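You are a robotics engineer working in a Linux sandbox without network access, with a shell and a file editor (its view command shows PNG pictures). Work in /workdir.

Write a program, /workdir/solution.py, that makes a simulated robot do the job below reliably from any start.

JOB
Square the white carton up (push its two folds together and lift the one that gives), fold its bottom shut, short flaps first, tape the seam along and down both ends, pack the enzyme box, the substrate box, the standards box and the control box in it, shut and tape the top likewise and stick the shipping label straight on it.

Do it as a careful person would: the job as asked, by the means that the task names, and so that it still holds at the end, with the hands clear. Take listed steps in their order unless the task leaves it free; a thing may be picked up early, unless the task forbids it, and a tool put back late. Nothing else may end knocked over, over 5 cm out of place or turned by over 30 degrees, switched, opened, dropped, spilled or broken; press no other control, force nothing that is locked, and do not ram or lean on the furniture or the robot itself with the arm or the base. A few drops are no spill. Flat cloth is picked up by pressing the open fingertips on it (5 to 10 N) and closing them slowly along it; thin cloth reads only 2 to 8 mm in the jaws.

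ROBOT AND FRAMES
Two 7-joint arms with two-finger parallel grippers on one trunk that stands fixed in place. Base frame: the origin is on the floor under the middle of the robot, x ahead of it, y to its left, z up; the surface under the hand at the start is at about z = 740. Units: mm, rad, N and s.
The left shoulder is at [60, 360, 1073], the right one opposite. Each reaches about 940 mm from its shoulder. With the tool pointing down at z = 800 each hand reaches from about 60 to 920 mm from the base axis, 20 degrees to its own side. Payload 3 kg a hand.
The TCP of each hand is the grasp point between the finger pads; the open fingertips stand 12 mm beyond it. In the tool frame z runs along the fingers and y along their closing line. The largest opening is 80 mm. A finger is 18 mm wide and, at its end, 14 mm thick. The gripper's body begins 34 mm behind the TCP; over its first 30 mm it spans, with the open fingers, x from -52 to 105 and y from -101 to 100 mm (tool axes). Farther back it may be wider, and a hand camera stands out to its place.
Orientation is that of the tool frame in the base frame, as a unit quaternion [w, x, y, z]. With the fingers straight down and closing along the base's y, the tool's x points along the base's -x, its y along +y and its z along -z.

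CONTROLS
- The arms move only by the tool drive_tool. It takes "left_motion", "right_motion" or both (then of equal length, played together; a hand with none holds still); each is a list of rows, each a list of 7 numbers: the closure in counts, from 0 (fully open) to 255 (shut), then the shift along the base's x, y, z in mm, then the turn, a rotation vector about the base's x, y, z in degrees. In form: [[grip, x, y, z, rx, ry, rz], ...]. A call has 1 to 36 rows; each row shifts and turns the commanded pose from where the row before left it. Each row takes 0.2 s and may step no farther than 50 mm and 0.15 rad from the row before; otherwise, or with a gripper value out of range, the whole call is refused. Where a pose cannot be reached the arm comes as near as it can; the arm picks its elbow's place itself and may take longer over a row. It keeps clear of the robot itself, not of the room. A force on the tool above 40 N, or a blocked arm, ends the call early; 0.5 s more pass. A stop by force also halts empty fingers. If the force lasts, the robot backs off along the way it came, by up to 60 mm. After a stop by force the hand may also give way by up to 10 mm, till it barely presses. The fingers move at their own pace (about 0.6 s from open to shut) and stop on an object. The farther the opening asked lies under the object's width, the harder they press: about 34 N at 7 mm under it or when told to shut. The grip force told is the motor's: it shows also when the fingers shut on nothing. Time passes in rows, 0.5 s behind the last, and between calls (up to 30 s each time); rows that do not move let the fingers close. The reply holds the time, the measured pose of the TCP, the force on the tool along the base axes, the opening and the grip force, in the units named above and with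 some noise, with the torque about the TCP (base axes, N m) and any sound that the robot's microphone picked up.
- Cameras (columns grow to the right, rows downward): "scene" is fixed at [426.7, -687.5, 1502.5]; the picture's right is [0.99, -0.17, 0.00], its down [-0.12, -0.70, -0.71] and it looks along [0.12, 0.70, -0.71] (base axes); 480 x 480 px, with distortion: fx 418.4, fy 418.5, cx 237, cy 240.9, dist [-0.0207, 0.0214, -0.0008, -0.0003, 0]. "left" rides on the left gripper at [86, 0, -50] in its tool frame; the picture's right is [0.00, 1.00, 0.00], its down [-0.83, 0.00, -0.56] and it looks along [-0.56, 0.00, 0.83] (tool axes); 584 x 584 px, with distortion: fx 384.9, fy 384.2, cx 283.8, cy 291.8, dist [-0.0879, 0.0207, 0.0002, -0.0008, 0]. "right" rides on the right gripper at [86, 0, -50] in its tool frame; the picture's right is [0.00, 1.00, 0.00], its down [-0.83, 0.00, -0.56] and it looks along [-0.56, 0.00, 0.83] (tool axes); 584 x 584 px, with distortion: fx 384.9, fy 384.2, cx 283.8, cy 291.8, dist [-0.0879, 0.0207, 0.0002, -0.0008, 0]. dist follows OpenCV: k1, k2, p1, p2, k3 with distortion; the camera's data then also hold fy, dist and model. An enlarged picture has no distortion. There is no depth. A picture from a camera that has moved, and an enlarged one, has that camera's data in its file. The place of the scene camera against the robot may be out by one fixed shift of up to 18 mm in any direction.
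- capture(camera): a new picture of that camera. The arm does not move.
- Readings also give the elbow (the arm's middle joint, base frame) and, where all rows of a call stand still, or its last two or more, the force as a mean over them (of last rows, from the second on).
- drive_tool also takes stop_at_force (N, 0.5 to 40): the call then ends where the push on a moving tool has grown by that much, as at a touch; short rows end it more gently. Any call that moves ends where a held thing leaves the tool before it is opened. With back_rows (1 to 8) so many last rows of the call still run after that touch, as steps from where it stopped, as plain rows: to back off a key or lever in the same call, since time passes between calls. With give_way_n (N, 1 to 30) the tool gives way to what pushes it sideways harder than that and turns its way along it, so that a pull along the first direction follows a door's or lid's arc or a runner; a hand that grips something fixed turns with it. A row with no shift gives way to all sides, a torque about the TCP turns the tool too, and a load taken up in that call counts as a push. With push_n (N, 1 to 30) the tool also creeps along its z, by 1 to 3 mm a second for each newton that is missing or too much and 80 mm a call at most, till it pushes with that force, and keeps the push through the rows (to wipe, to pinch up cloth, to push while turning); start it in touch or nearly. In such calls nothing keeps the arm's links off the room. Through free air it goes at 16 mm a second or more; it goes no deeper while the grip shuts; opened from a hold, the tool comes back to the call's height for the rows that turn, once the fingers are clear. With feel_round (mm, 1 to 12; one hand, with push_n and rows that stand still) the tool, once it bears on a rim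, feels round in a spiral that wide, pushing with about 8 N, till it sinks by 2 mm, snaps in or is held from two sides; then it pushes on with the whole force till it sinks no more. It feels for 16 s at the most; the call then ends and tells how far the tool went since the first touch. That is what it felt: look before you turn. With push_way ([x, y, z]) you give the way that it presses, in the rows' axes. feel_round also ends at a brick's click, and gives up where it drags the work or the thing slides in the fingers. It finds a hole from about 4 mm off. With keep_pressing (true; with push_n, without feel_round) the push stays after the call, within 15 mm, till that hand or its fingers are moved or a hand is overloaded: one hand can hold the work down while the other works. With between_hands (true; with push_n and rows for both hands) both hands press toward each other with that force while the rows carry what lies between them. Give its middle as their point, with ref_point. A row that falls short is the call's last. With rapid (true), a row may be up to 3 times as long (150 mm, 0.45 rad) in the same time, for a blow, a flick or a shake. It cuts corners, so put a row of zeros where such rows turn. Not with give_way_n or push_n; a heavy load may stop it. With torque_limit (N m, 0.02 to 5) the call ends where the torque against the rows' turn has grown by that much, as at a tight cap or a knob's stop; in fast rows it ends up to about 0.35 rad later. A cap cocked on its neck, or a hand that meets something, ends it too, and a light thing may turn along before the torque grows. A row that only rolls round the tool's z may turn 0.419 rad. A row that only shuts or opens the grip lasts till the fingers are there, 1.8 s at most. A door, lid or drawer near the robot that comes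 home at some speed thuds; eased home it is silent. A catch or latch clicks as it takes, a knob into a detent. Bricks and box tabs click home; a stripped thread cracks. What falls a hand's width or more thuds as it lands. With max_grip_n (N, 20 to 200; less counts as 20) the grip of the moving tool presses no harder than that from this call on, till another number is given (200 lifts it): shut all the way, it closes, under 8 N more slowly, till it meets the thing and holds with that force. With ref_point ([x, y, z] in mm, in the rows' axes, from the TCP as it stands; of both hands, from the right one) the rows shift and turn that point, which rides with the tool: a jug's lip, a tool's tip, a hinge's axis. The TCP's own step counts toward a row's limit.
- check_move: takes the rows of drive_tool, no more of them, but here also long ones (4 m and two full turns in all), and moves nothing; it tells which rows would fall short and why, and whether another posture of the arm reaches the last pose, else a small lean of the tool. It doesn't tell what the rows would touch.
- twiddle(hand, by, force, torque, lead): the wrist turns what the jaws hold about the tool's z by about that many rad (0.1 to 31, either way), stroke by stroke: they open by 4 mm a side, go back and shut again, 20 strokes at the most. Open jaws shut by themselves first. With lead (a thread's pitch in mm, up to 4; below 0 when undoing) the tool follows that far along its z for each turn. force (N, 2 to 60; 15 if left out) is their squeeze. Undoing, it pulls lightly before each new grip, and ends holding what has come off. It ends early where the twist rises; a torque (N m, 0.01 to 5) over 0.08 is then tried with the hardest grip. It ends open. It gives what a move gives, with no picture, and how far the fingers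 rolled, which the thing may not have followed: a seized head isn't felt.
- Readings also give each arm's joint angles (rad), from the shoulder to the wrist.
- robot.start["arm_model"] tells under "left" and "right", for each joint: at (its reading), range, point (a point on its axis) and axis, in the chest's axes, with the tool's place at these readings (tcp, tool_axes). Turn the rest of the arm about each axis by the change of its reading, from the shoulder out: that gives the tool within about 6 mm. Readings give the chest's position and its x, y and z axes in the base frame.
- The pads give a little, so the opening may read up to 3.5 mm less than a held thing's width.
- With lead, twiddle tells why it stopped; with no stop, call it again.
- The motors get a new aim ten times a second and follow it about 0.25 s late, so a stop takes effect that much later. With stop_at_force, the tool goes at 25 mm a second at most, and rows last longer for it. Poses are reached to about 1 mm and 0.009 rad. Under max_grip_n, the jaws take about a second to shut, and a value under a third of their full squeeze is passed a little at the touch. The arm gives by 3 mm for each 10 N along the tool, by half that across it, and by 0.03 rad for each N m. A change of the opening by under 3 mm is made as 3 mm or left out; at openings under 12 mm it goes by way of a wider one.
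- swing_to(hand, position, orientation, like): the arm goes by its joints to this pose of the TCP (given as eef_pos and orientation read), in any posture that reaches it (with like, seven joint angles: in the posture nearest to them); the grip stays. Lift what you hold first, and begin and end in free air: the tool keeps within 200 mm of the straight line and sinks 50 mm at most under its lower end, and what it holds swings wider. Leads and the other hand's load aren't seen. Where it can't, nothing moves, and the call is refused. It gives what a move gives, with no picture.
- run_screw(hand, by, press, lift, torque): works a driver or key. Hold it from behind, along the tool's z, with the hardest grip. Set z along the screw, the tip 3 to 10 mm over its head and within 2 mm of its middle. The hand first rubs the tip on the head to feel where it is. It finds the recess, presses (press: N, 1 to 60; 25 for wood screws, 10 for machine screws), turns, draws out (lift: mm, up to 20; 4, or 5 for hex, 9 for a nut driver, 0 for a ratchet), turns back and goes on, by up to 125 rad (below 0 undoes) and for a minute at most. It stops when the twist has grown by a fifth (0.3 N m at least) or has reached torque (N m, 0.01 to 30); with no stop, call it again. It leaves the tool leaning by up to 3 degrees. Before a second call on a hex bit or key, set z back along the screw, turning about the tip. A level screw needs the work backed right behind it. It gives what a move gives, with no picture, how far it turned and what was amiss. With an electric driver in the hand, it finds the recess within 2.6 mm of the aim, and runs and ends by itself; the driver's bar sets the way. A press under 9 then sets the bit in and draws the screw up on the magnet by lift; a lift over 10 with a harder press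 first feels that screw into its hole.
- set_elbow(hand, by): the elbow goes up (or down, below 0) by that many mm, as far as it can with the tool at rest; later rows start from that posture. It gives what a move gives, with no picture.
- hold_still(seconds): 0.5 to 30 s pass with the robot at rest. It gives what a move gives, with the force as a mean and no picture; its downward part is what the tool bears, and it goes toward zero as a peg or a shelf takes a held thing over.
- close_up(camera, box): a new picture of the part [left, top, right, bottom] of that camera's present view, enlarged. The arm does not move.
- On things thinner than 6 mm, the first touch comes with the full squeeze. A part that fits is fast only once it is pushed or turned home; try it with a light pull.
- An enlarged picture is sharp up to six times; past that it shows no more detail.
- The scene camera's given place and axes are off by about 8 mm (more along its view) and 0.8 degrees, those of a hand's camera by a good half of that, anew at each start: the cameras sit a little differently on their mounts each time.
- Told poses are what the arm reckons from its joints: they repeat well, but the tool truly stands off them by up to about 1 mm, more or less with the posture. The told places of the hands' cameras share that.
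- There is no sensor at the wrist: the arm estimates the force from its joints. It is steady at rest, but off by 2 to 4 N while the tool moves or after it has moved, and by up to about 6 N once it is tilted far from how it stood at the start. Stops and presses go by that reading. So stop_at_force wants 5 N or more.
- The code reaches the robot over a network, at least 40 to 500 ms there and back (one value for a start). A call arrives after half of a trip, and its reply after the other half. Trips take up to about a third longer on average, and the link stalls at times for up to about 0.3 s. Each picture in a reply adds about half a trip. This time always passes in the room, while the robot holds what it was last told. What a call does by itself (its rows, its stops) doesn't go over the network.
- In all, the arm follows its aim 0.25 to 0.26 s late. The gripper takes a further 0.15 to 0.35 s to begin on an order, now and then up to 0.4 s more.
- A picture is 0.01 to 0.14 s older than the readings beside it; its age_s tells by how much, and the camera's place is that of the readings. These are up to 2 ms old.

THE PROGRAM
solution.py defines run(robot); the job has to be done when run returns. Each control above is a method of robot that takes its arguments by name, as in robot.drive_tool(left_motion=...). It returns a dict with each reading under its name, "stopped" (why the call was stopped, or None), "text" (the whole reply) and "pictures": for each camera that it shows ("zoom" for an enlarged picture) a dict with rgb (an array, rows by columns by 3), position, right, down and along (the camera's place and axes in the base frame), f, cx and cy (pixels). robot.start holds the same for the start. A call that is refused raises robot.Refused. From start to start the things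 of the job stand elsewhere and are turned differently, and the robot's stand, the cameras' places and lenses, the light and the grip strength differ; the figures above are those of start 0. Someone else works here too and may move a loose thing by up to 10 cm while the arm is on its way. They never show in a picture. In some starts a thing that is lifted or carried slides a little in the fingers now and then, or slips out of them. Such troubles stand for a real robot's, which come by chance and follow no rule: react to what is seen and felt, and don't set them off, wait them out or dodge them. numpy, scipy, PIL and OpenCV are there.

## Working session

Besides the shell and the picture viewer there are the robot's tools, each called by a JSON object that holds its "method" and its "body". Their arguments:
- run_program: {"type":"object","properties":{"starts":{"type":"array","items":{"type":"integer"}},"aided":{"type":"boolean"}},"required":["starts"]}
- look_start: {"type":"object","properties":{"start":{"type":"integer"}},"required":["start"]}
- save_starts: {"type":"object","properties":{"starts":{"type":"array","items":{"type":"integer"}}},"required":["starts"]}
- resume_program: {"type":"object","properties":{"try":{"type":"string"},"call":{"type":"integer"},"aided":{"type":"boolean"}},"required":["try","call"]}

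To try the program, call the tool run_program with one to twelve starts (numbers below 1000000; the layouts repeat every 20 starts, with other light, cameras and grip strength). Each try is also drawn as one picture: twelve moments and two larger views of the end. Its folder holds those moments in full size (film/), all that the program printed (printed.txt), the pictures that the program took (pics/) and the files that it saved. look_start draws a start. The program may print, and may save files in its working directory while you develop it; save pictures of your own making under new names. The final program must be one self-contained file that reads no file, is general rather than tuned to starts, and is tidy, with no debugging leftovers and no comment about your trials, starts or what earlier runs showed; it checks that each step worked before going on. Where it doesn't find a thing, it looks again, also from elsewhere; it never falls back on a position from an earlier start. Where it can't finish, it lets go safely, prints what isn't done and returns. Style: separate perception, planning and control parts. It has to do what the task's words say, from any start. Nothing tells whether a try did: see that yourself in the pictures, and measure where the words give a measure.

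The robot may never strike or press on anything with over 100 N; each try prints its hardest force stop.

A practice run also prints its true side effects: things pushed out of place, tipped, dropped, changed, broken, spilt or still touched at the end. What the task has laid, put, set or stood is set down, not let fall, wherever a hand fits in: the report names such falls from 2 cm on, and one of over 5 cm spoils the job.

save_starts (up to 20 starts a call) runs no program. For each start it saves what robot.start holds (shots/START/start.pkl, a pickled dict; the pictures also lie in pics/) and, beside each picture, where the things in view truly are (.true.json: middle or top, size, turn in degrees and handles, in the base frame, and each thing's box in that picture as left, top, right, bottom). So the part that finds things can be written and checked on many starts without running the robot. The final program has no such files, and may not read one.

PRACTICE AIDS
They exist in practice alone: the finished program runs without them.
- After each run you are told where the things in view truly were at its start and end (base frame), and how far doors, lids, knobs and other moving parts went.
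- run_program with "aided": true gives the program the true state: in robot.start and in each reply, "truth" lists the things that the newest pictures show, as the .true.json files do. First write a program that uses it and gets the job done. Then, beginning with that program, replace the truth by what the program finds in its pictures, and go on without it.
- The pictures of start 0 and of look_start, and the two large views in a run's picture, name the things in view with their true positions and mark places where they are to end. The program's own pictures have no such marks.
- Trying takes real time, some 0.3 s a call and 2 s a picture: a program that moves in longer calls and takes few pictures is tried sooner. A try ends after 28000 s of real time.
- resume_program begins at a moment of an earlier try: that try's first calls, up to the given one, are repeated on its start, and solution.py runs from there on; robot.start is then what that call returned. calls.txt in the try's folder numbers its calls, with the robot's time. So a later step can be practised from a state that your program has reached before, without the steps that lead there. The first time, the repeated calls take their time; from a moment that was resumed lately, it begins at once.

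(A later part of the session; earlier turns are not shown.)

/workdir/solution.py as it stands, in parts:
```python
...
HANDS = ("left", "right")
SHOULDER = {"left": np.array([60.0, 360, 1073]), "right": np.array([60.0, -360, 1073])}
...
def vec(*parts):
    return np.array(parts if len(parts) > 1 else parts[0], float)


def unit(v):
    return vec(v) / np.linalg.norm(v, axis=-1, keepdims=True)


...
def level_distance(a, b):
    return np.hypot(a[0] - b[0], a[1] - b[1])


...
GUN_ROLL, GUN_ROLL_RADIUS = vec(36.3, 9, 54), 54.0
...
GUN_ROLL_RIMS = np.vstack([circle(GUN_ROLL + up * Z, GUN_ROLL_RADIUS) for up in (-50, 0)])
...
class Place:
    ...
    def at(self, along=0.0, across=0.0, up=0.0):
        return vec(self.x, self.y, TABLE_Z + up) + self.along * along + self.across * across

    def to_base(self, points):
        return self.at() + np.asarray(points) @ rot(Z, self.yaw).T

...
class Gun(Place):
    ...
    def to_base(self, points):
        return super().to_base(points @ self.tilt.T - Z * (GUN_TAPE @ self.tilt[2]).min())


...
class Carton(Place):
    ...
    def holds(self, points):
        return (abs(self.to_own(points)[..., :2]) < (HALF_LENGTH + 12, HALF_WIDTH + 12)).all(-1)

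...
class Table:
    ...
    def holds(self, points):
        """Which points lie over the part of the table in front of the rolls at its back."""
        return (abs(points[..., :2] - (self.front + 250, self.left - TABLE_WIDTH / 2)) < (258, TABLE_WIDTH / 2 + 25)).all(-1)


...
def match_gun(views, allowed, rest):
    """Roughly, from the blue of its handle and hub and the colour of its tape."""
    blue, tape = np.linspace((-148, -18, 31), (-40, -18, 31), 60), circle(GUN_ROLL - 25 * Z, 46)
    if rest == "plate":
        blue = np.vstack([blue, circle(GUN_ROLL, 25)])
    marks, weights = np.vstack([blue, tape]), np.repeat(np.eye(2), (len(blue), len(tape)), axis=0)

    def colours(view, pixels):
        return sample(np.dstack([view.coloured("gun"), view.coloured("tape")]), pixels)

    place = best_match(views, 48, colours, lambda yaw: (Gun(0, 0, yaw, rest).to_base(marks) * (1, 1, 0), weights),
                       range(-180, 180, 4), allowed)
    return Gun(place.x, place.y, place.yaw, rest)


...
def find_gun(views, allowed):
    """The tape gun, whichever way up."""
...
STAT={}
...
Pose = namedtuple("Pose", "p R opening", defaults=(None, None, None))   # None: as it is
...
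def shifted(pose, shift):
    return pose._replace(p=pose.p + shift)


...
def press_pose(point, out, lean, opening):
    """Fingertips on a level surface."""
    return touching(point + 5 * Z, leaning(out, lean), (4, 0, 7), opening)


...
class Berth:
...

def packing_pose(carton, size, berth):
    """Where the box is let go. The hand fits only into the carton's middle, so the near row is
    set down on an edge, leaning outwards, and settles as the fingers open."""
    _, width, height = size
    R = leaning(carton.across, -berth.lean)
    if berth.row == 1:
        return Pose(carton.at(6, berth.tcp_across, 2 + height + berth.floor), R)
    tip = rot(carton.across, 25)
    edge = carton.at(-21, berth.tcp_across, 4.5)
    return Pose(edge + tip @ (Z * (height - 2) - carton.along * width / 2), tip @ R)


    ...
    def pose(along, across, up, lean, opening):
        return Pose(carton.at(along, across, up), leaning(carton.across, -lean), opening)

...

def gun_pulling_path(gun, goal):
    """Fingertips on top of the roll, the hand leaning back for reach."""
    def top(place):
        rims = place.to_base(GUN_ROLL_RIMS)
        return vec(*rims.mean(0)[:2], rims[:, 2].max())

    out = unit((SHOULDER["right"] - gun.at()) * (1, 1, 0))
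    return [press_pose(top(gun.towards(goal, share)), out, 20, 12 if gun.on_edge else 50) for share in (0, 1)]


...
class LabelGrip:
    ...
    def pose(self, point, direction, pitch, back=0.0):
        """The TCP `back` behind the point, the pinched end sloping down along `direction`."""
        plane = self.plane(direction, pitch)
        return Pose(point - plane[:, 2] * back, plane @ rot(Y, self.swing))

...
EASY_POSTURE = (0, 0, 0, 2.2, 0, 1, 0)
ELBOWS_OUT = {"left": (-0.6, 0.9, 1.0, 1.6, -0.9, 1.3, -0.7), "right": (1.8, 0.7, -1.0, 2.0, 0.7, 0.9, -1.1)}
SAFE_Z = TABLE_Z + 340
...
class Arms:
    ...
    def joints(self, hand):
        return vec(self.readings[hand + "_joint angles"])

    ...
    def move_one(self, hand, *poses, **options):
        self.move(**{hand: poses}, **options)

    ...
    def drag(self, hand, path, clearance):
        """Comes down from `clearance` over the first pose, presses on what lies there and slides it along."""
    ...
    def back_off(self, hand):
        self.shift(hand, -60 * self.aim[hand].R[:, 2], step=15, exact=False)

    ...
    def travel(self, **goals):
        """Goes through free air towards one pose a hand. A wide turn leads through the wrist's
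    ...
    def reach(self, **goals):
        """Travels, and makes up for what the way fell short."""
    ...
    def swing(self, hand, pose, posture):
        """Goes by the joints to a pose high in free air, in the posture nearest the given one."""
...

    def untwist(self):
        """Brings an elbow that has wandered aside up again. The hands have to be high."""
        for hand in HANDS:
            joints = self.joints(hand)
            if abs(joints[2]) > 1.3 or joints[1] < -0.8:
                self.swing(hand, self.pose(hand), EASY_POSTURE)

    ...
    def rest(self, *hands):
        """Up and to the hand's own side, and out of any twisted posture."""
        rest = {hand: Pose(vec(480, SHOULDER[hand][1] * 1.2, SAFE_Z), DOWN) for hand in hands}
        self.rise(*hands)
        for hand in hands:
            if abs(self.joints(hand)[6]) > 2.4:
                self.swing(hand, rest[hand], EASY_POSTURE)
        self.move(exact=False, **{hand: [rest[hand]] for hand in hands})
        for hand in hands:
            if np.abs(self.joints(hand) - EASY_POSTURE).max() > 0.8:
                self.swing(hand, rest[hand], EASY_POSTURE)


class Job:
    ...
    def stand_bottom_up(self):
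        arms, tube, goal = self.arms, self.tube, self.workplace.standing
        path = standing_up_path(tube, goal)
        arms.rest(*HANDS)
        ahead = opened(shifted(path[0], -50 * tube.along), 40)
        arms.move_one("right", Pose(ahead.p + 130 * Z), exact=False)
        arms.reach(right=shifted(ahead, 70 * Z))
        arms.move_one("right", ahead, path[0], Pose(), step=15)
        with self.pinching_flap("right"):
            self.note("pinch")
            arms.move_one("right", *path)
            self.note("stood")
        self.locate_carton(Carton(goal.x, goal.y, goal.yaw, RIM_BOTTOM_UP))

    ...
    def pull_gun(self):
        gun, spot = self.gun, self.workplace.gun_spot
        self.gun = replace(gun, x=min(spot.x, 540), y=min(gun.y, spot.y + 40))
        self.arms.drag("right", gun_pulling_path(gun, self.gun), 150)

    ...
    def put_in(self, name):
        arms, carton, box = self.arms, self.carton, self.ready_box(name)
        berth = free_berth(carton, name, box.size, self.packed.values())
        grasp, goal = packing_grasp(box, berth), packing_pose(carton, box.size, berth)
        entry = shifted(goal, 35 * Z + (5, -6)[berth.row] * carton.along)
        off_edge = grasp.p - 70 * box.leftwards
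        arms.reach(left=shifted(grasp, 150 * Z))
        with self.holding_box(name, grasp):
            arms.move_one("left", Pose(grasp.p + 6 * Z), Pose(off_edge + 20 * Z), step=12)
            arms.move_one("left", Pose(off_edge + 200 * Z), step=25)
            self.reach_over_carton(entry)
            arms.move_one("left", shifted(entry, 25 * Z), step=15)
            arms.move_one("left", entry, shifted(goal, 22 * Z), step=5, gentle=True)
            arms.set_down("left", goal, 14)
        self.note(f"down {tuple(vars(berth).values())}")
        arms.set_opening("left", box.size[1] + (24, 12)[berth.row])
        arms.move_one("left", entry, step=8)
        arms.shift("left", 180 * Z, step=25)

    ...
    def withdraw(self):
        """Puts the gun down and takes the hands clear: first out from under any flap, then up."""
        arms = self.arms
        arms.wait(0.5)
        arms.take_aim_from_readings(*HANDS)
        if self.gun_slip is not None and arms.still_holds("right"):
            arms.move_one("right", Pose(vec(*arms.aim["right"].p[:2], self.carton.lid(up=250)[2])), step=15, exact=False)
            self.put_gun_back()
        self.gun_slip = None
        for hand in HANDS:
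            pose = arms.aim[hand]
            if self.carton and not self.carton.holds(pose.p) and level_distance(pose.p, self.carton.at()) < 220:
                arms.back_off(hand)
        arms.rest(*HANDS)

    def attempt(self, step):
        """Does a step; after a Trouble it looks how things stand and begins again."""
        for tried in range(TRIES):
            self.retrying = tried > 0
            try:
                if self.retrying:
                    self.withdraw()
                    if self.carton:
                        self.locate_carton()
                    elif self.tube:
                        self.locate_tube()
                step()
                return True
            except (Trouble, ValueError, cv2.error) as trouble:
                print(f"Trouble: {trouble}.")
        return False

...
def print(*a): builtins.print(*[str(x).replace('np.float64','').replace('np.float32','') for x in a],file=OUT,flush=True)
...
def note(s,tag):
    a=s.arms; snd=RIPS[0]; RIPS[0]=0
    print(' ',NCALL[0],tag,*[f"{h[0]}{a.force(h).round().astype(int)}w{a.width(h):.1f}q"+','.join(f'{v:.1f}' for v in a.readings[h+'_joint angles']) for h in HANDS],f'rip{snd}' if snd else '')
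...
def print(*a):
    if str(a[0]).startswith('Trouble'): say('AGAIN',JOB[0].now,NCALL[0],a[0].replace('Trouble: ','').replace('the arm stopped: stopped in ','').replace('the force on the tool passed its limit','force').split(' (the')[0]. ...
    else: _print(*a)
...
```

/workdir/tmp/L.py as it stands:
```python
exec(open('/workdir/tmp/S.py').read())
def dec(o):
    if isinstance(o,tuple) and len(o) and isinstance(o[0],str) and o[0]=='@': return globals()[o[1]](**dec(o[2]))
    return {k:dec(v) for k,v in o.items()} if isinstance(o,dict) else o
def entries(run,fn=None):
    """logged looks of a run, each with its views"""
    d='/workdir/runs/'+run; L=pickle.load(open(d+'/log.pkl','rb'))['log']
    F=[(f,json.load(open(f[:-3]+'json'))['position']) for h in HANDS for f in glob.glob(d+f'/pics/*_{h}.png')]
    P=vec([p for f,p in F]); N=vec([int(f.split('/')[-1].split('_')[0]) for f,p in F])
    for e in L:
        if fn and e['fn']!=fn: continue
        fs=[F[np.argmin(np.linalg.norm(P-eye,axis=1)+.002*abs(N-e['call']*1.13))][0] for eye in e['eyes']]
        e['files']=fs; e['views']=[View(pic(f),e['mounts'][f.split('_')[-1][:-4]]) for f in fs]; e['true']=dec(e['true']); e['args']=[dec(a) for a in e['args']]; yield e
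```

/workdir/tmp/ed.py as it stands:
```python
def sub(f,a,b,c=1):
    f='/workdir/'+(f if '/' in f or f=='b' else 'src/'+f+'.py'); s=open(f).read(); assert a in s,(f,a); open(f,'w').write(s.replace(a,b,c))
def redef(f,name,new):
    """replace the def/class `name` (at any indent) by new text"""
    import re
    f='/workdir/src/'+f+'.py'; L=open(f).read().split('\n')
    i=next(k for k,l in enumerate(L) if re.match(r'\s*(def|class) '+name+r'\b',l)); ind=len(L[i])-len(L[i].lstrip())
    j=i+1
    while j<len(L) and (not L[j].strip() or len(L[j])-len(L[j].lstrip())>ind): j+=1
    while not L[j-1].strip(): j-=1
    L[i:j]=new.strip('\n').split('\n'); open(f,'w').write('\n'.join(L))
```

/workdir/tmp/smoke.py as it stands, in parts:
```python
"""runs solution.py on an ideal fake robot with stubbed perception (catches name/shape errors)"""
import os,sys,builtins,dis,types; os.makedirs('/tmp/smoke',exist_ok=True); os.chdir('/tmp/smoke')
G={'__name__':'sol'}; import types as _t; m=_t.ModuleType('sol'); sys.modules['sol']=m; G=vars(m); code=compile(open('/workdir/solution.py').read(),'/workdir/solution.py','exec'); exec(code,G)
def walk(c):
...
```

```bash
cd /workdir && cp -r src tmp/src_089 && python3 - <<'EOF'
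exec(open('/workdir/tmp/ed.py').read())
sub('job','''        off_edge = grasp.p - 70 * box.leftwards
''','')
sub('job','''            arms.move_one("left", Pose(grasp.p + 6 * Z), Pose(off_edge + 20 * Z), step=12)
            arms.move_one("left", Pose(off_edge + 200 * Z), step=25)
''','''            arms.move_one("left", *lifting_path(box, grasp), step=18)
''')
sub('plan','''def packing_pose(carton''','''def lifting_path(box, grasp):
    """Away from the table's edge, as far as the wrist stays clear of the carton's left flap."""
    return [Pose(grasp.p - aside * box.leftwards + up * Z) for aside, up in ((0, 6), (35, 45), (70, 110), (70, 200))]


def packing_pose(carton''')
# posture for the standing pinch
sub('arms','''ELBOWS_OUT =''','''POINTING_AHEAD = (0.6, 0.3, 0.6, 2.4, -2.1, 1.6, 1.2)
ELBOWS_OUT =''')
sub('arms','''    def untwist(self):''','''    def keep_posture(self, hand, pose, posture, slack):
        """Swings the arm back if any joint has strayed from this posture by more than `slack` rad."""
        if np.abs(self.joints(hand) - posture).max() > slack:
            self.swing(hand, pose, posture)

    def untwist(self):''')
sub('arms','''            if np.abs(self.joints(hand) - EASY_POSTURE).max() > 0.8:
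                self.swing(hand, rest[hand], EASY_POSTURE)''','''            self.keep_posture(hand, rest[hand], EASY_POSTURE, 0.8)''')
sub('job','''        arms.reach(right=shifted(ahead, 70 * Z))
''','''        arms.travel(right=shifted(ahead, 130 * Z))
        self.note("ahead")
        arms.keep_posture("right", shifted(ahead, 170 * Z), POINTING_AHEAD, 1.3)
        arms.reach(right=shifted(ahead, 70 * Z))
''')
sub('job','''            if self.carton and not self.carton.holds(pose.p) and level_distance(pose.p, self.carton.at()) < 220:
                arms.back_off(hand)''','''            if self.carton:
                under_flap = not self.carton.holds(pose.p) and level_distance(pose.p, self.carton.at()) < 220
            else:
                under_flap = abs(pose.R[2, 2]) < 0.5
            if under_flap:
                arms.back_off(hand)''')
# far gun
sub('see','''range(-180, 180, 4), allowed)''','''range(-180, 180, 4), lambda points: allowed(points) | allowed(points - 90 * X))''')
redef('plan','gun_pulling_path','''
def gun_pulling_path(gun, goal, hand):
    """Fingertips on top of the roll, the hand leaning back for reach; first straight towards the robot."""
    def top(place):
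        rims = place.to_base(GUN_ROLL_RIMS)
        return vec(*rims.mean(0)[:2], rims[:, 2].max())

    out = unit((SHOULDER[hand] - gun.at()) * (1, 1, 0))
    return [press_pose(top(place), out, 22, 12 if gun.on_edge else 50)
            for place in (gun, replace(gun, x=min(gun.x, goal.x + 140)), goal)]
''')
sub('job','''        self.arms.drag("right", gun_pulling_path(gun, self.gun), 150)''','''        hand = min(HANDS, key=lambda side: level_distance(gun.to_base(GUN_ROLL), SHOULDER[side]))
        self.arms.drag(hand, gun_pulling_path(gun, self.gun, hand), 150)''')
EOF
cat > b <<'EOF'
#!/usr/bin/env python3
"""./b [from RUN STEP [at CALL]] [upto STEP] [extra] | ./b final"""
import sys,pickle,base64,glob,json,re
a=sys.argv[1:]; rd=lambda n:open(f'/workdir/src/{n}.py').read()
s=rd('base')+rd('see')+rd('plan')+rd('arms')+rd('job')
if 'final' not in a:
    s+=rd('aid'); FROM=None
    if 'from' in a:
        i=a.index('from'); d=glob.glob(f'/workdir/runs/{a[i+1]}*')[0] if '_' not in a[i+1] else '/workdir/runs/'+a[i+1]; m=pickle.load(open(d+'/log.pkl','rb'))['marks'][a[i+2]]
        if 'at' in a: m['call']=int(a[a.index('at')+1])
        FROM=(a[i+2],base64.b64encode(pickle.dumps(m)).decode()); print('resume',d.split('/')[-1],m['call'])
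    s+=f"FROM={FROM!r}\nUPTO={a[a.index('upto')+1] if 'upto' in a else None!r}\n"
    if 'extra' in a: s+=rd('extra')
else:
    parts=['\n'.join(l for l in rd(n).split('\n') if not re.match(r'\s*(self\.note\(|STAT\b)',l)).strip('\n') for n in ('base','see','plan','arms','job')]
    s='\n\n\n'.join(parts)+'\n'
compile(s,'solution.py','exec'); open('/workdir/solution.py','w').write(s)
EOF
./b final && python3 tmp/smoke.py | tail -3; wc solution.py; python3 -m pyflakes solution.py; python3 -m pycodestyle --max-line-length=125 solution.py | head
cat > tmp/t.py <<'EOF'
exec(open('/workdir/tmp/L.py').read())
T=Table(300,548,None)
for e in entries('089_start63','find_gun'):
    if e['call'] not in (222,434,499,365): continue
    try: g=find_gun(e['views'],T.holds); print(e['call'],e['true'],'%.0f %.0f %.0f %s %.0f'%(g.x,g.y,g.yaw,g.rest,g.rock),{k:float(v) for k,v in STAT['box'].items()})
    except NotSeen: print(e['call'],'unseen',STAT['box'])
EOF
python3 tmp/t.py
```

```text
The job is done.
smoke ok 533
  2265  12079 105221 solution.py
222 Gun(x=861.0, y=129.0, yaw=-157.0, rest='plate', rock=0.0) 862 127 -157 plate 0 {'plate': 0.7}
365 Gun(x=861.0, y=129.0, yaw=-157.0, rest='plate', rock=0.0) 862 127 -156 plate 0 {'plate': 0.72}
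434 Gun(x=861.0, y=129.0, yaw=-157.0, rest='plate', rock=0.0) 861 127 -157 plate 0 {'plate': 0.73}
499 Gun(x=861.0, y=129.0, yaw=-157.0, rest='plate', rock=0.0) 862 127 -157 plate 0 {'plate': 0.73}
python3.13: No module named pyflakes
python3.13: No module named pycodestyle
```

```bash
cd /workdir; ./b && python3 tmp/smoke.py | tail -1
```

```text
smoke ok 555
```

{"method": "run_program", "body": {"starts": [58,63,65,68,69,70,71,72,73,74,75,76], "aided": true}}

```text
start 58: the program ran to its end; ended at 1524 s after 610 calls; force stops 0; side effects: none; picture: runs/090_start58/film.png
truly, at the start (base frame, mm): white carton middle [489.0, 163.0, 742.0], turned -87.0 degrees; enzyme box middle [667.0, 262.0, 758.0], turned 76.0 degrees; white carton inside top [444.0, 161.0, 828.0], turned -87.0 degrees; substrate box middle [551.0, 453.0, 759.0], turned 168.0 degrees; standards box middle [717.0, 26.0, 757.0], turned 63.0 degrees; control box middle [760.0, 227.0, 756.0], turned 70.0 degrees; shipping label middle [517.0, -406.0, 815.0], turned -64.0 degrees; white carton back wall middle [499.0, -6.0, 752.0], turned to 178.0 degrees (shut 90.0, open 0.0); white carton right wall middle [501.0, -42.0, 745.0], turned to 2.0 degrees (shut 90.0, open 0.0); white carton back bottom flap middle [405.0, -12.0, 752.0], turned to 0.0 degrees (shut 90.0, open 0.0); white carton right bottom flap middle [411.0, -47.0, 745.0], turned to -0.0 degrees (shut 90.0, open 0.0); white carton back top flap middle [593.0, -1.0, 752.0], turned to 0.0 degrees (shut 90.0, open 0.0); white carton right top flap middle [591.0, -36.0, 745.0], turned to -0.0 degrees (shut 90.0, open 0.0); blue tape gun middle [575.0, -188.0, 769.0], turned -15.0 degrees; white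 carton left top flap middle [577.0, 204.0, 749.0], turned to 0.0 degrees (shut 90.0, open 0.0); white carton left wall middle [487.0, 198.0, 749.0], turned to 2.0 degrees (shut 90.0, open 0.0)
truly, at the end (base frame, mm): white carton middle [435.0, 74.0, 792.0], turned 78.0 degrees; shipping label middle [480.0, 73.0, 845.0], turned -12.0 degrees; label feeder middle [540.0, -395.0, 777.0], turned -64.0 degrees; white carton right top flap middle [539.0, 136.0, 839.0], turned to 90.2 degrees (shut 90.0, open 0.0); white carton right wall middle [546.0, 178.0, 792.0], turned to 87.7 degrees (shut 90.0, open 0.0); blue tape gun middle [575.0, -194.0, 769.0], turned -15.0 degrees; white carton front top flap middle [478.0, 65.0, 843.0], turned to 90.3 degrees (shut 90.0, open 0.0)
truly, parts that move: white carton back wall turns from 90 (shut) to 0 (open) degrees: 178 at the start, 45 to 178 on the way, 92.3 at the end; white carton right wall turns from 90 (shut) to 0 (open) degrees: 2 at the start, 2 to 135 on the way, 87.7 at the end; white carton back bottom flap turns from 90 (shut) to 0 (open) degrees: 0 at the start, -85.9 to 90.3 on the way, 90 at the end; white carton right bottom flap turns from 90 (shut) to 0 (open) degrees: -0 at the start, -0 to 150.9 on the way, 89.7 at the end; white carton back top flap turns from 90 (shut) to 0 (open) degrees: 0 at the start, -86.8 to 90.3 on the way, 90.1 at the end; white carton right top flap turns from 90 (shut) to 0 (open) degrees: -0 at the start, -0.2 to 150.4 on the way, 90.2 at the end; white carton left top flap turns from 90 (shut) to 0 (open) degrees: 0 at the start, -36.3 to 120.4 on the way, 90 at the end; white carton left wall turns from 90 (shut) to 0 (open) degrees: 2 at the start, 2 to 135 on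 the way, 87.7 at the end
AGAIN park 28 row 10 (left hand): the held thing left the tool
label [  4.7  42.3 105. ] 0.0 [844.0, 845.0]

start 63: the program ran to its end; ended at 1325 s after 578 calls; force stops 0; side effects: none; picture: runs/090_start63/film.png
truly, at the start (base frame, mm): white carton middle [470.0, 62.0, 742.0], turned -87.0 degrees; enzyme box middle [389.0, 265.0, 758.0], turned 73.0 degrees; white carton inside top [426.0, 60.0, 828.0], turned -87.0 degrees; substrate box middle [482.0, 383.0, 759.0], turned -27.0 degrees; standards box middle [707.0, 86.0, 757.0], turned 11.0 degrees; control box middle [572.0, 250.0, 756.0], turned -13.0 degrees; shipping label middle [405.0, -495.0, 815.0], turned -89.0 degrees; white carton left wall middle [469.0, 97.0, 749.0], turned to 2.0 degrees (shut 90.0, open 0.0); white carton left top flap middle [559.0, 102.0, 749.0], turned to 0.0 degrees (shut 90.0, open 0.0); white carton left bottom flap middle [379.0, 93.0, 749.0], turned to 0.0 degrees (shut 90.0, open 0.0); white carton back bottom flap middle [385.0, -112.0, 752.0], turned to 0.0 degrees (shut 90.0, open 0.0); white carton back wall middle [478.0, -107.0, 752.0], turned to 178.0 degrees (shut 90.0, open 0.0); white carton front top flap middle [564.0, 67.0, 742.0], turned to 0.0 degrees (shut 90.0, open 0.0); white carton front bottom flap middle [377.0, 58.0, 742.0], turned to 0.0 degrees (shut 90.0, open 0.0); white carton right bottom flap middle [390.0, -147.0, 745.0], turned to -0.0 degrees (shut 90.0, open 0.0); white carton right wall middle [480.0, -143.0, 745.0], turned to 2.0 degrees (shut 90.0, open 0.0)
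truly, at the end (base frame, mm): white carton middle [436.0, 77.0, 792.0], turned 77.0 degrees; shipping label middle [481.0, 77.0, 845.0], turned -12.0 degrees; label feeder middle [431.0, -495.0, 777.0], turned -89.0 degrees; blue tape gun middle [570.0, -294.0, 769.0], turned 0.0 degrees; white carton right top flap middle [539.0, 137.0, 839.0], turned to 90.8 degrees (shut 90.0, open 0.0); white carton right wall middle [548.0, 179.0, 792.0], turned to 88.7 degrees (shut 90.0, open 0.0); white carton front top flap middle [478.0, 68.0, 843.0], turned to 90.3 degrees (shut 90.0, open 0.0)
truly, parts that move: white carton left wall turns from 90 (shut) to 0 (open) degrees: 2 at the start, 2 to 135 on the way, 88.7 at the end; white carton left top flap turns from 90 (shut) to 0 (open) degrees: 0 at the start, -36.5 to 121.3 on the way, 90 at the end; white carton left bottom flap turns from 90 (shut) to 0 (open) degrees: 0 at the start, 0 to 152.2 on the way, 89.7 at the end; white carton back bottom flap turns from 90 (shut) to 0 (open) degrees: 0 at the start, -85.9 to 90.3 on the way, 90 at the end; white carton back wall turns from 90 (shut) to 0 (open) degrees: 178 at the start, 45 to 178 on the way, 91.3 at the end; white carton front top flap turns from 90 (shut) to 0 (open) degrees: 0 at the start, -86.6 to 90.3 on the way, 90.3 at the end; white carton front bottom flap turns from 90 (shut) to 0 (open) degrees: 0 at the start, -86.4 to 90.3 on the way, 90 at the end; white carton right bottom flap turns from 90 (shut) to 0 (open) degrees: -0 at the start, -0 to 150.1 on the way, 89.7 at the end
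label [  7.   43.2 105. ] 0.6 [844.0, 845.0]

start 65: the program ran to its end; ended at 1407 s after 571 calls; force stops 0; side effects: none; picture: runs/090_start65/film.png
truly, at the start (base frame, mm): white carton middle [469.0, 129.0, 742.0], turned -109.0 degrees; enzyme box middle [680.0, 248.0, 758.0], turned -166.0 degrees; white carton inside top [427.0, 143.0, 828.0], turned -109.0 degrees; substrate box middle [379.0, 399.0, 759.0], turned -33.0 degrees; standards box middle [643.0, -20.0, 757.0], turned 25.0 degrees; control box middle [550.0, 324.0, 756.0], turned 160.0 degrees; shipping label middle [451.0, -492.0, 815.0], turned -65.0 degrees; leaflet middle [838.0, -44.0, 873.0], turned -88.0 degrees; white carton back top flap middle [502.0, -62.0, 752.0], turned to 0.0 degrees (shut 90.0, open 0.0); white carton front top flap middle [558.0, 98.0, 742.0], turned to 0.0 degrees (shut 90.0, open 0.0); white carton right top flap middle [487.0, -94.0, 745.0], turned to -0.0 degrees (shut 90.0, open 0.0); white carton left top flap middle [565.0, 133.0, 749.0], turned to 0.0 degrees (shut 90.0, open 0.0); white carton back wall middle [414.0, -32.0, 752.0], turned to 178.0 degrees (shut 90.0, open 0.0); white carton right wall middle [402.0, -65.0, 745.0], turned to 2.0 degrees (shut 90.0, open 0.0); white carton left bottom flap middle [395.0, 191.0, 749.0], turned to 0.0 degrees (shut 90.0, open 0.0); white carton left wall middle [480.0, 162.0, 749.0], turned to 2.0 degrees (shut 90.0, open 0.0)
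truly, at the end (base frame, mm): white carton middle [405.0, 76.0, 792.0], turned 78.0 degrees; shipping label middle [451.0, 75.0, 845.0], turned -13.0 degrees; label feeder middle [475.0, -482.0, 777.0], turned -65.0 degrees; blue tape gun middle [437.0, -295.0, 769.0], turned 7.0 degrees; white carton right top flap middle [509.0, 137.0, 839.0], turned to 90.4 degrees (shut 90.0, open 0.0); white carton right wall middle [516.0, 180.0, 792.0], turned to 87.8 degrees (shut 90.0, open 0.0); white carton front top flap middle [447.0, 67.0, 843.0], turned to 90.3 degrees (shut 90.0, open 0.0); white carton back top flap middle [533.0, 55.0, 843.0], turned to 90.1 degrees (shut 90.0, open 0.0)
truly, parts that move: white carton back top flap turns from 90 (shut) to 0 (open) degrees: 0 at the start, -86.7 to 90.3 on the way, 90.1 at the end; white carton front top flap turns from 90 (shut) to 0 (open) degrees: 0 at the start, -86.2 to 90.3 on the way, 90.3 at the end; white carton right top flap turns from 90 (shut) to 0 (open) degrees: -0 at the start, -0.4 to 150.8 on the way, 90.4 at the end; white carton left top flap turns from 90 (shut) to 0 (open) degrees: 0 at the start, -36.3 to 122.2 on the way, 90 at the end; white carton back wall turns from 90 (shut) to 0 (open) degrees: 178 at the start, 45 to 178 on the way, 92.2 at the end; white carton right wall turns from 90 (shut) to 0 (open) degrees: 2 at the start, 2 to 135 on the way, 87.8 at the end; white carton left bottom flap turns from 90 (shut) to 0 (open) degrees: 0 at the start, 0 to 153.9 on the way, 89.7 at the end; white carton left wall turns from 90 (shut) to 0 (open) degrees: 2 at the start, 2 to 135 on the way, 87.8 at the end
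label [  6.5  40.1 105. ] -0.4 [844.0, 845.0]

start 68: the program ran to its end; ended at 1357 s after 576 calls; force stops 0; side effects: none; picture: runs/090_start68/film.png
truly, at the start (base frame, mm): white carton middle [549.0, 169.0, 742.0], turned -88.0 degrees; enzyme box middle [541.0, 351.0, 758.0], turned 47.0 degrees; white carton inside top [504.0, 167.0, 828.0], turned -88.0 degrees; substrate box middle [496.0, 455.0, 759.0], turned 40.0 degrees; standards box middle [762.0, 315.0, 757.0], turned 15.0 degrees; control box middle [636.0, 380.0, 756.0], turned -39.0 degrees; shipping label middle [670.0, -355.0, 815.0], turned -88.0 degrees; white carton back wall middle [555.0, -1.0, 752.0], turned to 178.0 degrees (shut 90.0, open 0.0); white carton back top flap middle [649.0, 3.0, 752.0], turned to 0.0 degrees (shut 90.0, open 0.0); white carton right wall middle [557.0, -36.0, 745.0], turned to 2.0 degrees (shut 90.0, open 0.0); white carton back bottom flap middle [462.0, -4.0, 752.0], turned to 0.0 degrees (shut 90.0, open 0.0); white carton right bottom flap middle [467.0, -39.0, 745.0], turned to -0.0 degrees (shut 90.0, open 0.0); blue tape gun middle [612.0, -184.0, 769.0], turned -6.0 degrees; white carton front top flap middle [642.0, 173.0, 742.0], turned to 0.0 degrees (shut 90.0, open 0.0); white carton left wall middle [547.0, 204.0, 749.0], turned to 2.0 degrees (shut 90.0, open 0.0); white carton front bottom flap middle [455.0, 165.0, 742.0], turned to 0.0 degrees (shut 90.0, open 0.0)
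truly, at the end (base frame, mm): white carton middle [531.0, 150.0, 792.0], turned -1.0 degrees; shipping label middle [541.0, 106.0, 845.0], turned -92.0 degrees; label feeder middle [695.0, -354.0, 777.0], turned -89.0 degrees; white carton front top flap middle [530.0, 107.0, 843.0], turned to 90.3 degrees (shut 90.0, open 0.0); blue tape gun middle [611.0, -187.0, 769.0], turned -6.0 degrees; white carton left top flap middle [452.0, 66.0, 839.0], turned to 90.0 degrees (shut 90.0, open 0.0)
truly, parts that move: white carton back wall turns from 90 (shut) to 0 (open) degrees: 178 at the start, 45.2 to 178 on the way, 91.5 at the end; white carton back top flap turns from 90 (shut) to 0 (open) degrees: 0 at the start, -86.7 to 90.3 on the way, 90.1 at the end; white carton right wall turns from 90 (shut) to 0 (open) degrees: 2 at the start, 2 to 134.8 on the way, 88.5 at the end; white carton back bottom flap turns from 90 (shut) to 0 (open) degrees: 0 at the start, -85.9 to 90.3 on the way, 90 at the end; white carton right bottom flap turns from 90 (shut) to 0 (open) degrees: -0 at the start, -0 to 151.7 on the way, 89.7 at the end; white carton front top flap turns from 90 (shut) to 0 (open) degrees: 0 at the start, -86.1 to 90.3 on the way, 90.3 at the end; white carton left wall turns from 90 (shut) to 0 (open) degrees: 2 at the start, 2 to 134.8 on the way, 88.5 at the end; white carton front bottom flap turns from 90 (shut) to 0 (open) degrees: 0 at the start, -86.4 to 90.4 on the way, 90 at the end
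  off 391 standards find_box {'yaw': 2.6}
label [ 10.9  43.6 105. ] -0.9 [844.0, 845.0]

start 69: the program ran to its end; ended at 1202 s after 543 calls; force stops 0; side effects: kit carton left top is still touched; picture: runs/090_start69/film.png
truly, at the start (base frame, mm): white carton middle [646.0, 157.0, 742.0], turned -67.0 degrees; enzyme box middle [451.0, 365.0, 758.0], turned -97.0 degrees; white carton inside top [605.0, 140.0, 828.0], turned -67.0 degrees; substrate box middle [609.0, 388.0, 759.0], turned -102.0 degrees; standards box middle [735.0, 458.0, 757.0], turned 29.0 degrees; control box middle [833.0, 395.0, 756.0], turned 38.0 degrees; shipping label middle [749.0, -435.0, 815.0], turned -99.0 degrees; white carton back bottom flap middle [626.0, -36.0, 752.0], turned to 0.0 degrees (shut 90.0, open 0.0); white carton right bottom flap middle [643.0, -67.0, 745.0], turned to -0.0 degrees (shut 90.0, open 0.0); white carton front bottom flap middle [560.0, 121.0, 742.0], turned to 0.0 degrees (shut 90.0, open 0.0); blue tape gun middle [655.0, -243.0, 769.0], turned 6.0 degrees; white carton back wall middle [712.0, 1.0, 752.0], turned to 178.0 degrees (shut 90.0, open 0.0); white carton left bottom flap middle [550.0, 155.0, 749.0], turned to 0.0 degrees (shut 90.0, open 0.0); white carton left wall middle [633.0, 190.0, 749.0], turned to 2.0 degrees (shut 90.0, open 0.0); white carton back top flap middle [799.0, 37.0, 752.0], turned to 0.0 degrees (shut 90.0, open 0.0)
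truly, at the end (base frame, mm): white carton middle [580.0, 139.0, 792.0], turned -28.0 degrees; enzyme box middle [458.0, 270.0, 758.0], turned -78.0 degrees; white carton inside top [539.0, 62.0, 748.0], turned -28.0 degrees; substrate box middle [534.0, 550.0, 759.0], turned -80.0 degrees; standards box middle [702.0, 550.0, 757.0], turned 99.0 degrees; control box middle [617.0, 550.0, 756.0], turned 99.0 degrees; shipping label middle [749.0, -435.0, 815.0], turned -99.0 degrees; white carton left wall middle [433.0, 119.0, 793.0], turned to 88.6 degrees (shut 90.0, open 0.0); white carton left top flap middle [410.0, 130.0, 874.0], turned to -36.6 degrees (shut 90.0, open 0.0); white carton left bottom flap middle [472.0, 99.0, 746.0], turned to 89.8 degrees (shut 90.0, open 0.0); white carton front top flap middle [594.0, 166.0, 874.0], turned to -44.5 degrees (shut 90.0, open 0.0); white carton front bottom flap middle [560.0, 101.0, 742.0], turned to 90.1 degrees (shut 90.0, open 0.0); white carton back bottom flap middle [522.0, 22.0, 742.0], turned to 89.9 degrees (shut 90.0, open 0.0); white carton back wall middle [502.0, -16.0, 793.0], turned to 91.4 degrees (shut 90.0, open 0.0); white carton right bottom flap middle [610.0, 23.0, 746.0], turned to 89.8 degrees (shut 90.0, open 0.0); white carton back top flap middle [487.0, -43.0, 874.0], turned to -44.2 degrees (shut 90.0, open 0.0)
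truly, parts that move: white carton back bottom flap turns from 90 (shut) to 0 (open) degrees: 0 at the start, -86 to 90.3 on the way, 89.9 at the end; white carton right bottom flap turns from 90 (shut) to 0 (open) degrees: -0 at the start, -0 to 152.4 on the way, 89.8 at the end; white carton front bottom flap turns from 90 (shut) to 0 (open) degrees: 0 at the start, -85.6 to 90.3 on the way, 90.1 at the end; white carton back wall turns from 90 (shut) to 0 (open) degrees: 178 at the start, 45 to 178 on the way, 91.4 at the end; white carton left bottom flap turns from 90 (shut) to 0 (open) degrees: 0 at the start, 0 to 151.2 on the way, 89.8 at the end; white carton left wall turns from 90 (shut) to 0 (open) degrees: 2 at the start, 2 to 135 on the way, 88.6 at the end; white carton back top flap turns from 90 (shut) to 0 (open) degrees: 0 at the start, -87.3 to 1.1 on the way, -44.2 at the end; white carton left top flap turns from 90 (shut) to 0 (open) degrees: 0 at the start, -36.8 to 0 on the way, -36.6 at the end
AGAIN park 58 row 5 (left hand): the held thing left the tool
AGAIN enzyme 298 row 8 (left hand): the held thing left the tool
AGAIN enzyme 363 row 2 (left hand): the force on the tool changed by as much as was asked
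AGAIN enzyme 390 row 2 (left hand): the force on the tool changed by as much as was asked
AGAIN enzyme 418 row 2 (left hand): the force on the tool changed by as much as was asked
AGAIN enzyme 463 row 2 (left hand): the force on the tool changed by as much as was asked
AGAIN enzyme 489 row 2 (left hand): the force on the tool changed by as much as was asked
AGAIN enzyme 516 row 2 (left hand): the force on the tool changed by as much as was asked
AGAIN enzyme 542 row 2 (left hand): the force on the tool changed by as much as was asked
FAILED enzyme

start 70: the program ran to its end; ended at 4366 s after 1836 calls; force stops 2, the hardest at 48 N; side effects: carton leaflet on the floor; picture: runs/090_start70/film.png
truly, at the start (base frame, mm): white carton middle [598.0, 99.0, 742.0], turned -123.0 degrees; enzyme box middle [416.0, 236.0, 758.0], turned -26.0 degrees; white carton inside top [561.0, 123.0, 828.0], turned -123.0 degrees; substrate box middle [618.0, 333.0, 759.0], turned 88.0 degrees; standards box middle [430.0, 455.0, 757.0], turned 113.0 degrees; control box middle [763.0, 227.0, 756.0], turned -139.0 degrees; shipping label middle [659.0, -445.0, 815.0], turned -92.0 degrees; white carton back top flap middle [583.0, -95.0, 752.0], turned to 0.0 degrees (shut 90.0, open 0.0); blue tape gun middle [606.0, -280.0, 769.0], turned -8.0 degrees; white carton back wall middle [505.0, -43.0, 752.0], turned to 178.0 degrees (shut 90.0, open 0.0); white carton front top flap middle [677.0, 47.0, 742.0], turned to 0.0 degrees (shut 90.0, open 0.0); white carton left top flap middle [693.0, 79.0, 749.0], turned to 0.0 degrees (shut 90.0, open 0.0); label feeder middle [685.0, -445.0, 777.0], turned -92.0 degrees; white carton left bottom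 flap middle [542.0, 178.0, 749.0], turned to 0.0 degrees (shut 90.0, open 0.0); white carton back bottom flap middle [427.0, 8.0, 752.0], turned to 0.0 degrees (shut 90.0, open 0.0); white carton left wall middle [618.0, 128.0, 749.0], turned to 2.0 degrees (shut 90.0, open 0.0)
truly, at the end (base frame, mm): white carton middle [513.0, 194.0, 792.0], turned 1.0 degrees; standards box middle [524.0, 84.0, 760.0], turned 91.0 degrees; shipping label middle [659.0, -445.0, 815.0], turned -92.0 degrees; blue tape gun middle [958.0, -145.0, 787.0], turned 173.0 degrees; white carton front top flap middle [514.0, 160.0, 869.0], turned to 53.0 degrees (shut 90.0, open 0.0); white carton left top flap middle [439.0, 107.0, 840.0], turned to 88.9 degrees (shut 90.0, open 0.0); white carton right top flap middle [597.0, 108.0, 839.0], turned to 89.8 degrees (shut 90.0, open 0.0); white carton back top flap middle [522.0, 55.0, 869.0], turned to 53.4 degrees (shut 90.0, open 0.0); white carton right wall middle [640.0, 110.0, 792.0], turned to 87.8 degrees (shut 90.0, open 0.0); label feeder middle [685.0, -445.0, 777.0], turned -92.0 degrees
truly, parts that move: white carton back top flap turns from 90 (shut) to 0 (open) degrees: 0 at the start, -86.3 to 90.3 on the way, 53.4 at the end; white carton back wall turns from 90 (shut) to 0 (open) degrees: 178 at the start, 45 to 178 on the way, 92.2 at the end; white carton front top flap turns from 90 (shut) to 0 (open) degrees: 0 at the start, -85.9 to 90.3 on the way, 53 at the end; white carton left top flap turns from 90 (shut) to 0 (open) degrees: 0 at the start, -36 to 119.9 on the way, 88.9 at the end; white carton left bottom flap turns from 90 (shut) to 0 (open) degrees: 0 at the start, 0 to 152.6 on the way, 89.7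 at the end; white carton back bottom flap turns from 90 (shut) to 0 (open) degrees: 0 at the start, -86.4 to 90.3 on the way, 90 at the end; white carton left wall turns from 90 (shut) to 0 (open) degrees: 2 at the start, 2 to 135 on the way, 87.8 at the end; white carton front bottom flap turns from 90 (shut) to 0 (open) degrees: 0 at the start, -85.3 to 90.3 on the way, 90 at the end
  roller_offset 161 [ -8 -14] s0.96 87
  roller_offset 163 [  0 -14] s0.96 90
  roller_offset 165 [ -1 -13] s0.85 90
  roller_offset 167 [  0 -14] s0.67 89
AGAIN tape1 167 the roller doesn't come in line with the seam.
AGAIN tape1 173 row 6 (right hand): force at 40 N
AGAIN tape1 179 row 6 (right hand): force at 48 N
AGAIN tape1 185 row 7 (right hand): the held thing left the tool
  off 304 tape1 find_carton {'x': -3.8}
AGAIN tape1 315 row 9 (right hand): the held thing left the tool
  off 350 tape1 find_gun {'x': 199.8, 'y': 355.7, 'yaw': -172.7}
  off 462 tape1 find_carton {'x': -3.6}
AGAIN enzyme 580 row 14 (left hand): the held thing left the tool
AGAIN tape2 816 row 4 (right hand): the held thing left the tool
  off 931 tape2 find_gun {'yaw': 3.1}
  off 962 tape2 find_gun {'yaw': 2.9}
AGAIN tape2 1016 the tape gun doesn't come to lie in its place.
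AGAIN tape2 1178 the tape gun doesn't come to lie in its place.
AGAIN tape2 1342 the tape gun doesn't come to lie in its place.
AGAIN tape2 1515 the tape gun doesn't come to lie in its place.
AGAIN tape2 1735 the right hand fell 22 mm short.
AGAIN tape2 1785 the right hand fell 22 mm short.
AGAIN tape2 1835 the right hand fell 21 mm short.
FAILED tape2

start 71: the program ran to its end; ended at 1447 s after 614 calls; force stops 1, the hardest at 40 N; side effects: none; picture: runs/090_start71/film.png
truly, at the start (base frame, mm): white carton middle [497.0, 91.0, 742.0], turned -73.0 degrees; enzyme box middle [717.0, 404.0, 758.0], turned -110.0 degrees; white carton inside top [454.0, 77.0, 828.0], turned -73.0 degrees; substrate box middle [519.0, 287.0, 759.0], turned -109.0 degrees; standards box middle [783.0, 32.0, 757.0], turned 63.0 degrees; control box middle [619.0, 346.0, 756.0], turned -110.0 degrees; shipping label middle [518.0, -415.0, 815.0], turned -84.0 degrees; white carton back bottom flap middle [458.0, -99.0, 752.0], turned to 0.0 degrees (shut 90.0, open 0.0); white carton right bottom flap middle [472.0, -132.0, 745.0], turned to -0.0 degrees (shut 90.0, open 0.0); white carton front bottom flap middle [407.0, 63.0, 742.0], turned to 0.0 degrees (shut 90.0, open 0.0); white carton back wall middle [547.0, -72.0, 752.0], turned to 178.0 degrees (shut 90.0, open 0.0); white carton left bottom flap middle [401.0, 97.0, 749.0], turned to 0.0 degrees (shut 90.0, open 0.0); white carton left wall middle [487.0, 124.0, 749.0], turned to 2.0 degrees (shut 90.0, open 0.0); white carton back top flap middle [637.0, -44.0, 752.0], turned to 0.0 degrees (shut 90.0, open 0.0); blue tape gun middle [554.0, -256.0, 769.0], turned -1.0 degrees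; white carton right top flap middle [644.0, -79.0, 745.0], turned to -0.0 degrees (shut 90.0, open 0.0)
truly, at the end (base frame, mm): white carton middle [433.0, 77.0, 792.0], turned 78.0 degrees; shipping label middle [475.0, 76.0, 845.0], turned -12.0 degrees; label feeder middle [544.0, -412.0, 777.0], turned -84.0 degrees; blue tape gun middle [556.0, -260.0, 769.0], turned -2.0 degrees; white carton right top flap middle [535.0, 138.0, 839.0], turned to 90.1 degrees (shut 90.0, open 0.0); white carton right wall middle [544.0, 180.0, 792.0], turned to 89.0 degrees (shut 90.0, open 0.0); white carton front top flap middle [476.0, 68.0, 843.0], turned to 90.3 degrees (shut 90.0, open 0.0)
truly, parts that move: white carton back bottom flap turns from 90 (shut) to 0 (open) degrees: 0 at the start, -85.4 to 90.4 on the way, 90 at the end; white carton right bottom flap turns from 90 (shut) to 0 (open) degrees: -0 at the start, -0 to 149.7 on the way, 89.7 at the end; white carton front bottom flap turns from 90 (shut) to 0 (open) degrees: 0 at the start, -85.7 to 90.4 on the way, 90 at the end; white carton back wall turns from 90 (shut) to 0 (open) degrees: 178 at the start, 45 to 178 on the way, 91 at the end; white carton left bottom flap turns from 90 (shut) to 0 (open) degrees: 0 at the start, 0 to 154.1 on the way, 89.7 at the end; white carton left wall turns from 90 (shut) to 0 (open) degrees: 2 at the start, 2 to 135 on the way, 89 at the end; white carton back top flap turns from 90 (shut) to 0 (open) degrees: 0 at the start, -85.9 to 90.3 on the way, 90 at the end; white carton right top flap turns from 90 (shut) to 0 (open) degrees: -0 at the start, -0.2 to 150.2 on the way, 90.1 at the end
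AGAIN label 576 row 10 (left hand): force at 40 N
label [  8.2  45.1 105. ] -0.3 [844.0, 845.0]

start 72: the program ran to its end; ended at 1419 s after 624 calls; force stops 0; side effects: none; picture: runs/090_start72/film.png
truly, at the start (base frame, mm): white carton middle [581.0, 90.0, 742.0], turned -93.0 degrees; enzyme box middle [472.0, 345.0, 758.0], turned 0.0 degrees; white carton inside top [537.0, 92.0, 828.0], turned -93.0 degrees; substrate box middle [620.0, 319.0, 759.0], turned 176.0 degrees; standards box middle [734.0, 297.0, 757.0], turned 45.0 degrees; control box middle [543.0, 499.0, 756.0], turned -172.0 degrees; shipping label middle [581.0, -517.0, 815.0], turned -72.0 degrees; white carton back bottom flap middle [478.0, -75.0, 752.0], turned to 0.0 degrees (shut 90.0, open 0.0); white carton back wall middle [572.0, -80.0, 752.0], turned to 178.0 degrees (shut 90.0, open 0.0); white carton front bottom flap middle [488.0, 95.0, 742.0], turned to 0.0 degrees (shut 90.0, open 0.0); white carton back top flap middle [666.0, -85.0, 752.0], turned to 0.0 degrees (shut 90.0, open 0.0); white carton left bottom flap middle [494.0, 130.0, 749.0], turned to 0.0 degrees (shut 90.0, open 0.0); white carton left wall middle [583.0, 125.0, 749.0], turned to 2.0 degrees (shut 90.0, open 0.0); white carton front top flap middle [675.0, 84.0, 742.0], turned to 0.0 degrees (shut 90.0, open 0.0); white carton left top flap middle [673.0, 120.0, 749.0], turned to 0.0 degrees (shut 90.0, open 0.0); blue tape gun middle [664.0, -335.0, 769.0], turned 0.0 degrees
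truly, at the end (base frame, mm): white carton middle [454.0, 77.0, 792.0], turned 78.0 degrees; shipping label middle [498.0, 74.0, 845.0], turned -13.0 degrees; label feeder middle [606.0, -508.0, 777.0], turned -72.0 degrees; white carton right top flap middle [557.0, 138.0, 839.0], turned to 90.0 degrees (shut 90.0, open 0.0); blue tape gun middle [666.0, -339.0, 769.0], turned 0.0 degrees; white carton right wall middle [565.0, 180.0, 792.0], turned to 88.6 degrees (shut 90.0, open 0.0); white carton front top flap middle [496.0, 68.0, 843.0], turned to 90.2 degrees (shut 90.0, open 0.0)
truly, parts that move: white carton back bottom flap turns from 90 (shut) to 0 (open) degrees: 0 at the start, -86.1 to 90.3 on the way, 90 at the end; white carton back wall turns from 90 (shut) to 0 (open) degrees: 178 at the start, 45 to 178 on the way, 91.4 at the end; white carton front bottom flap turns from 90 (shut) to 0 (open) degrees: 0 at the start, -86.3 to 90.3 on the way, 90 at the end; white carton back top flap turns from 90 (shut) to 0 (open) degrees: 0 at the start, -86.5 to 90.3 on the way, 90.1 at the end; white carton left bottom flap turns from 90 (shut) to 0 (open) degrees: 0 at the start, 0 to 152.4 on the way, 89.7 at the end; white carton left wall turns from 90 (shut) to 0 (open) degrees: 2 at the start, 2 to 135 on the way, 88.6 at the end; white carton front top flap turns from 90 (shut) to 0 (open) degrees: 0 at the start, -86.4 to 90.3 on the way, 90.2 at the end; white carton left top flap turns from 90 (shut) to 0 (open) degrees: 0 at the start, -36.5 to 120.9 on the way, 90 at the end
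AGAIN park 42 row 2 (left hand): the force on the tool changed by as much as was asked
  off 165 tape1 find_carton {'x': -3.9}
label [  5.3  41.5 105. ] -0.7 [844.0, 845.0]

start 73: the program ran to its end; ended at 1288 s after 562 calls; force stops 0; side effects: none; picture: runs/090_start73/film.png
truly, at the start (base frame, mm): white carton middle [447.0, 215.0, 742.0], turned -95.0 degrees; enzyme box middle [634.0, 376.0, 758.0], turned -49.0 degrees; white carton inside top [402.0, 219.0, 828.0], turned -95.0 degrees; substrate box middle [379.0, 421.0, 759.0], turned -101.0 degrees; standards box middle [532.0, 445.0, 757.0], turned 119.0 degrees; control box middle [671.0, 238.0, 756.0], turned 163.0 degrees; shipping label middle [523.0, -329.0, 815.0], turned -88.0 degrees; white carton back top flap middle [527.0, 39.0, 752.0], turned to 0.0 degrees (shut 90.0, open 0.0); blue tape gun middle [568.0, -162.0, 769.0], turned -8.0 degrees; white carton right top flap middle [520.0, 4.0, 745.0], turned to -0.0 degrees (shut 90.0, open 0.0); leaflet middle [887.0, 128.0, 873.0], turned -87.0 degrees; white carton back wall middle [434.0, 46.0, 752.0], turned to 178.0 degrees (shut 90.0, open 0.0); white carton right wall middle [431.0, 11.0, 745.0], turned to 2.0 degrees (shut 90.0, open 0.0); white carton left wall middle [450.0, 250.0, 749.0], turned to 2.0 degrees (shut 90.0, open 0.0); white carton left bottom flap middle [360.0, 258.0, 749.0], turned to 0.0 degrees (shut 90.0, open 0.0); white carton front top flap middle [540.0, 208.0, 742.0], turned to 0.0 degrees (shut 90.0, open 0.0)
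truly, at the end (base frame, mm): white carton middle [517.0, 158.0, 792.0], turned -2.0 degrees; shipping label middle [520.0, 114.0, 845.0], turned -92.0 degrees; label feeder middle [549.0, -329.0, 777.0], turned -88.0 degrees; white carton front top flap middle [516.0, 115.0, 843.0], turned to 90.3 degrees (shut 90.0, open 0.0); blue tape gun middle [570.0, -165.0, 769.0], turned -9.0 degrees; white carton left top flap middle [438.0, 74.0, 839.0], turned to 90.0 degrees (shut 90.0, open 0.0)
truly, parts that move: white carton back top flap turns from 90 (shut) to 0 (open) degrees: 0 at the start, -86.7 to 90.3 on the way, 90.1 at the end; white carton right top flap turns from 90 (shut) to 0 (open) degrees: -0 at the start, -0 to 150.7 on the way, 90.2 at the end; white carton back wall turns from 90 (shut) to 0 (open) degrees: 178 at the start, 45 to 178 on the way, 91.3 at the end; white carton right wall turns from 90 (shut) to 0 (open) degrees: 2 at the start, 2 to 135 on the way, 88.7 at the end; white carton left wall turns from 90 (shut) to 0 (open) degrees: 2 at the start, 2 to 135 on the way, 88.7 at the end; white carton left bottom flap turns from 90 (shut) to 0 (open) degrees: 0 at the start, 0 to 154.8 on the way, 89.7 at the end; white carton front top flap turns from 90 (shut) to 0 (open) degrees: 0 at the start, -86.3 to 90.3 on the way, 90.3 at the end; white carton left top flap turns from 90 (shut) to 0 (open) degrees: 0 at the start, -36.5 to 120.7 on the way, 90 at the end
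  off 371 standards find_box {'yaw': 2.5}
label [  3.8  43.2 105. ] -0.4 [844.0, 845.0]

start 74: the program ran to its end; ended at 1282 s after 574 calls; force stops 0; side effects: none; picture: runs/090_start74/film.png
truly, at the start (base frame, mm): white carton middle [550.0, 170.0, 742.0], turned -90.0 degrees; enzyme box middle [482.0, 365.0, 758.0], turned 105.0 degrees; white carton inside top [505.0, 170.0, 828.0], turned -90.0 degrees; substrate box middle [726.0, 345.0, 759.0], turned -146.0 degrees; standards box middle [548.0, 518.0, 757.0], turned -81.0 degrees; control box middle [696.0, 509.0, 756.0], turned 125.0 degrees; shipping label middle [575.0, -370.0, 815.0], turned -90.0 degrees; white carton back wall middle [550.0, 0.0, 752.0], turned to 178.0 degrees (shut 90.0, open 0.0); white carton right wall middle [550.0, -35.0, 745.0], turned to 2.0 degrees (shut 90.0, open 0.0); white carton back top flap middle [644.0, 0.0, 752.0], turned to 0.0 degrees (shut 90.0, open 0.0); white carton right top flap middle [640.0, -35.0, 745.0], turned to -0.0 degrees (shut 90.0, open 0.0); white carton back bottom flap middle [456.0, 0.0, 752.0], turned to 0.0 degrees (shut 90.0, open 0.0); white carton right bottom flap middle [460.0, -35.0, 745.0], turned to -0.0 degrees (shut 90.0, open 0.0); blue tape gun middle [559.0, -215.0, 769.0], turned 0.0 degrees; white carton left bottom flap middle [460.0, 205.0, 749.0], turned to 0.0 degrees (shut 90.0, open 0.0); white carton front top flap middle [644.0, 170.0, 742.0], turned to 0.0 degrees (shut 90.0, open 0.0)
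truly, at the end (base frame, mm): white carton middle [519.0, 148.0, 792.0], turned -1.0 degrees; shipping label middle [525.0, 104.0, 845.0], turned -90.0 degrees; label feeder middle [601.0, -370.0, 777.0], turned -90.0 degrees; blue tape gun middle [560.0, -218.0, 769.0], turned -1.0 degrees; white carton front top flap middle [518.0, 105.0, 843.0], turned to 90.2 degrees (shut 90.0, open 0.0); white carton left top flap middle [442.0, 64.0, 839.0], turned to 90.0 degrees (shut 90.0, open 0.0)
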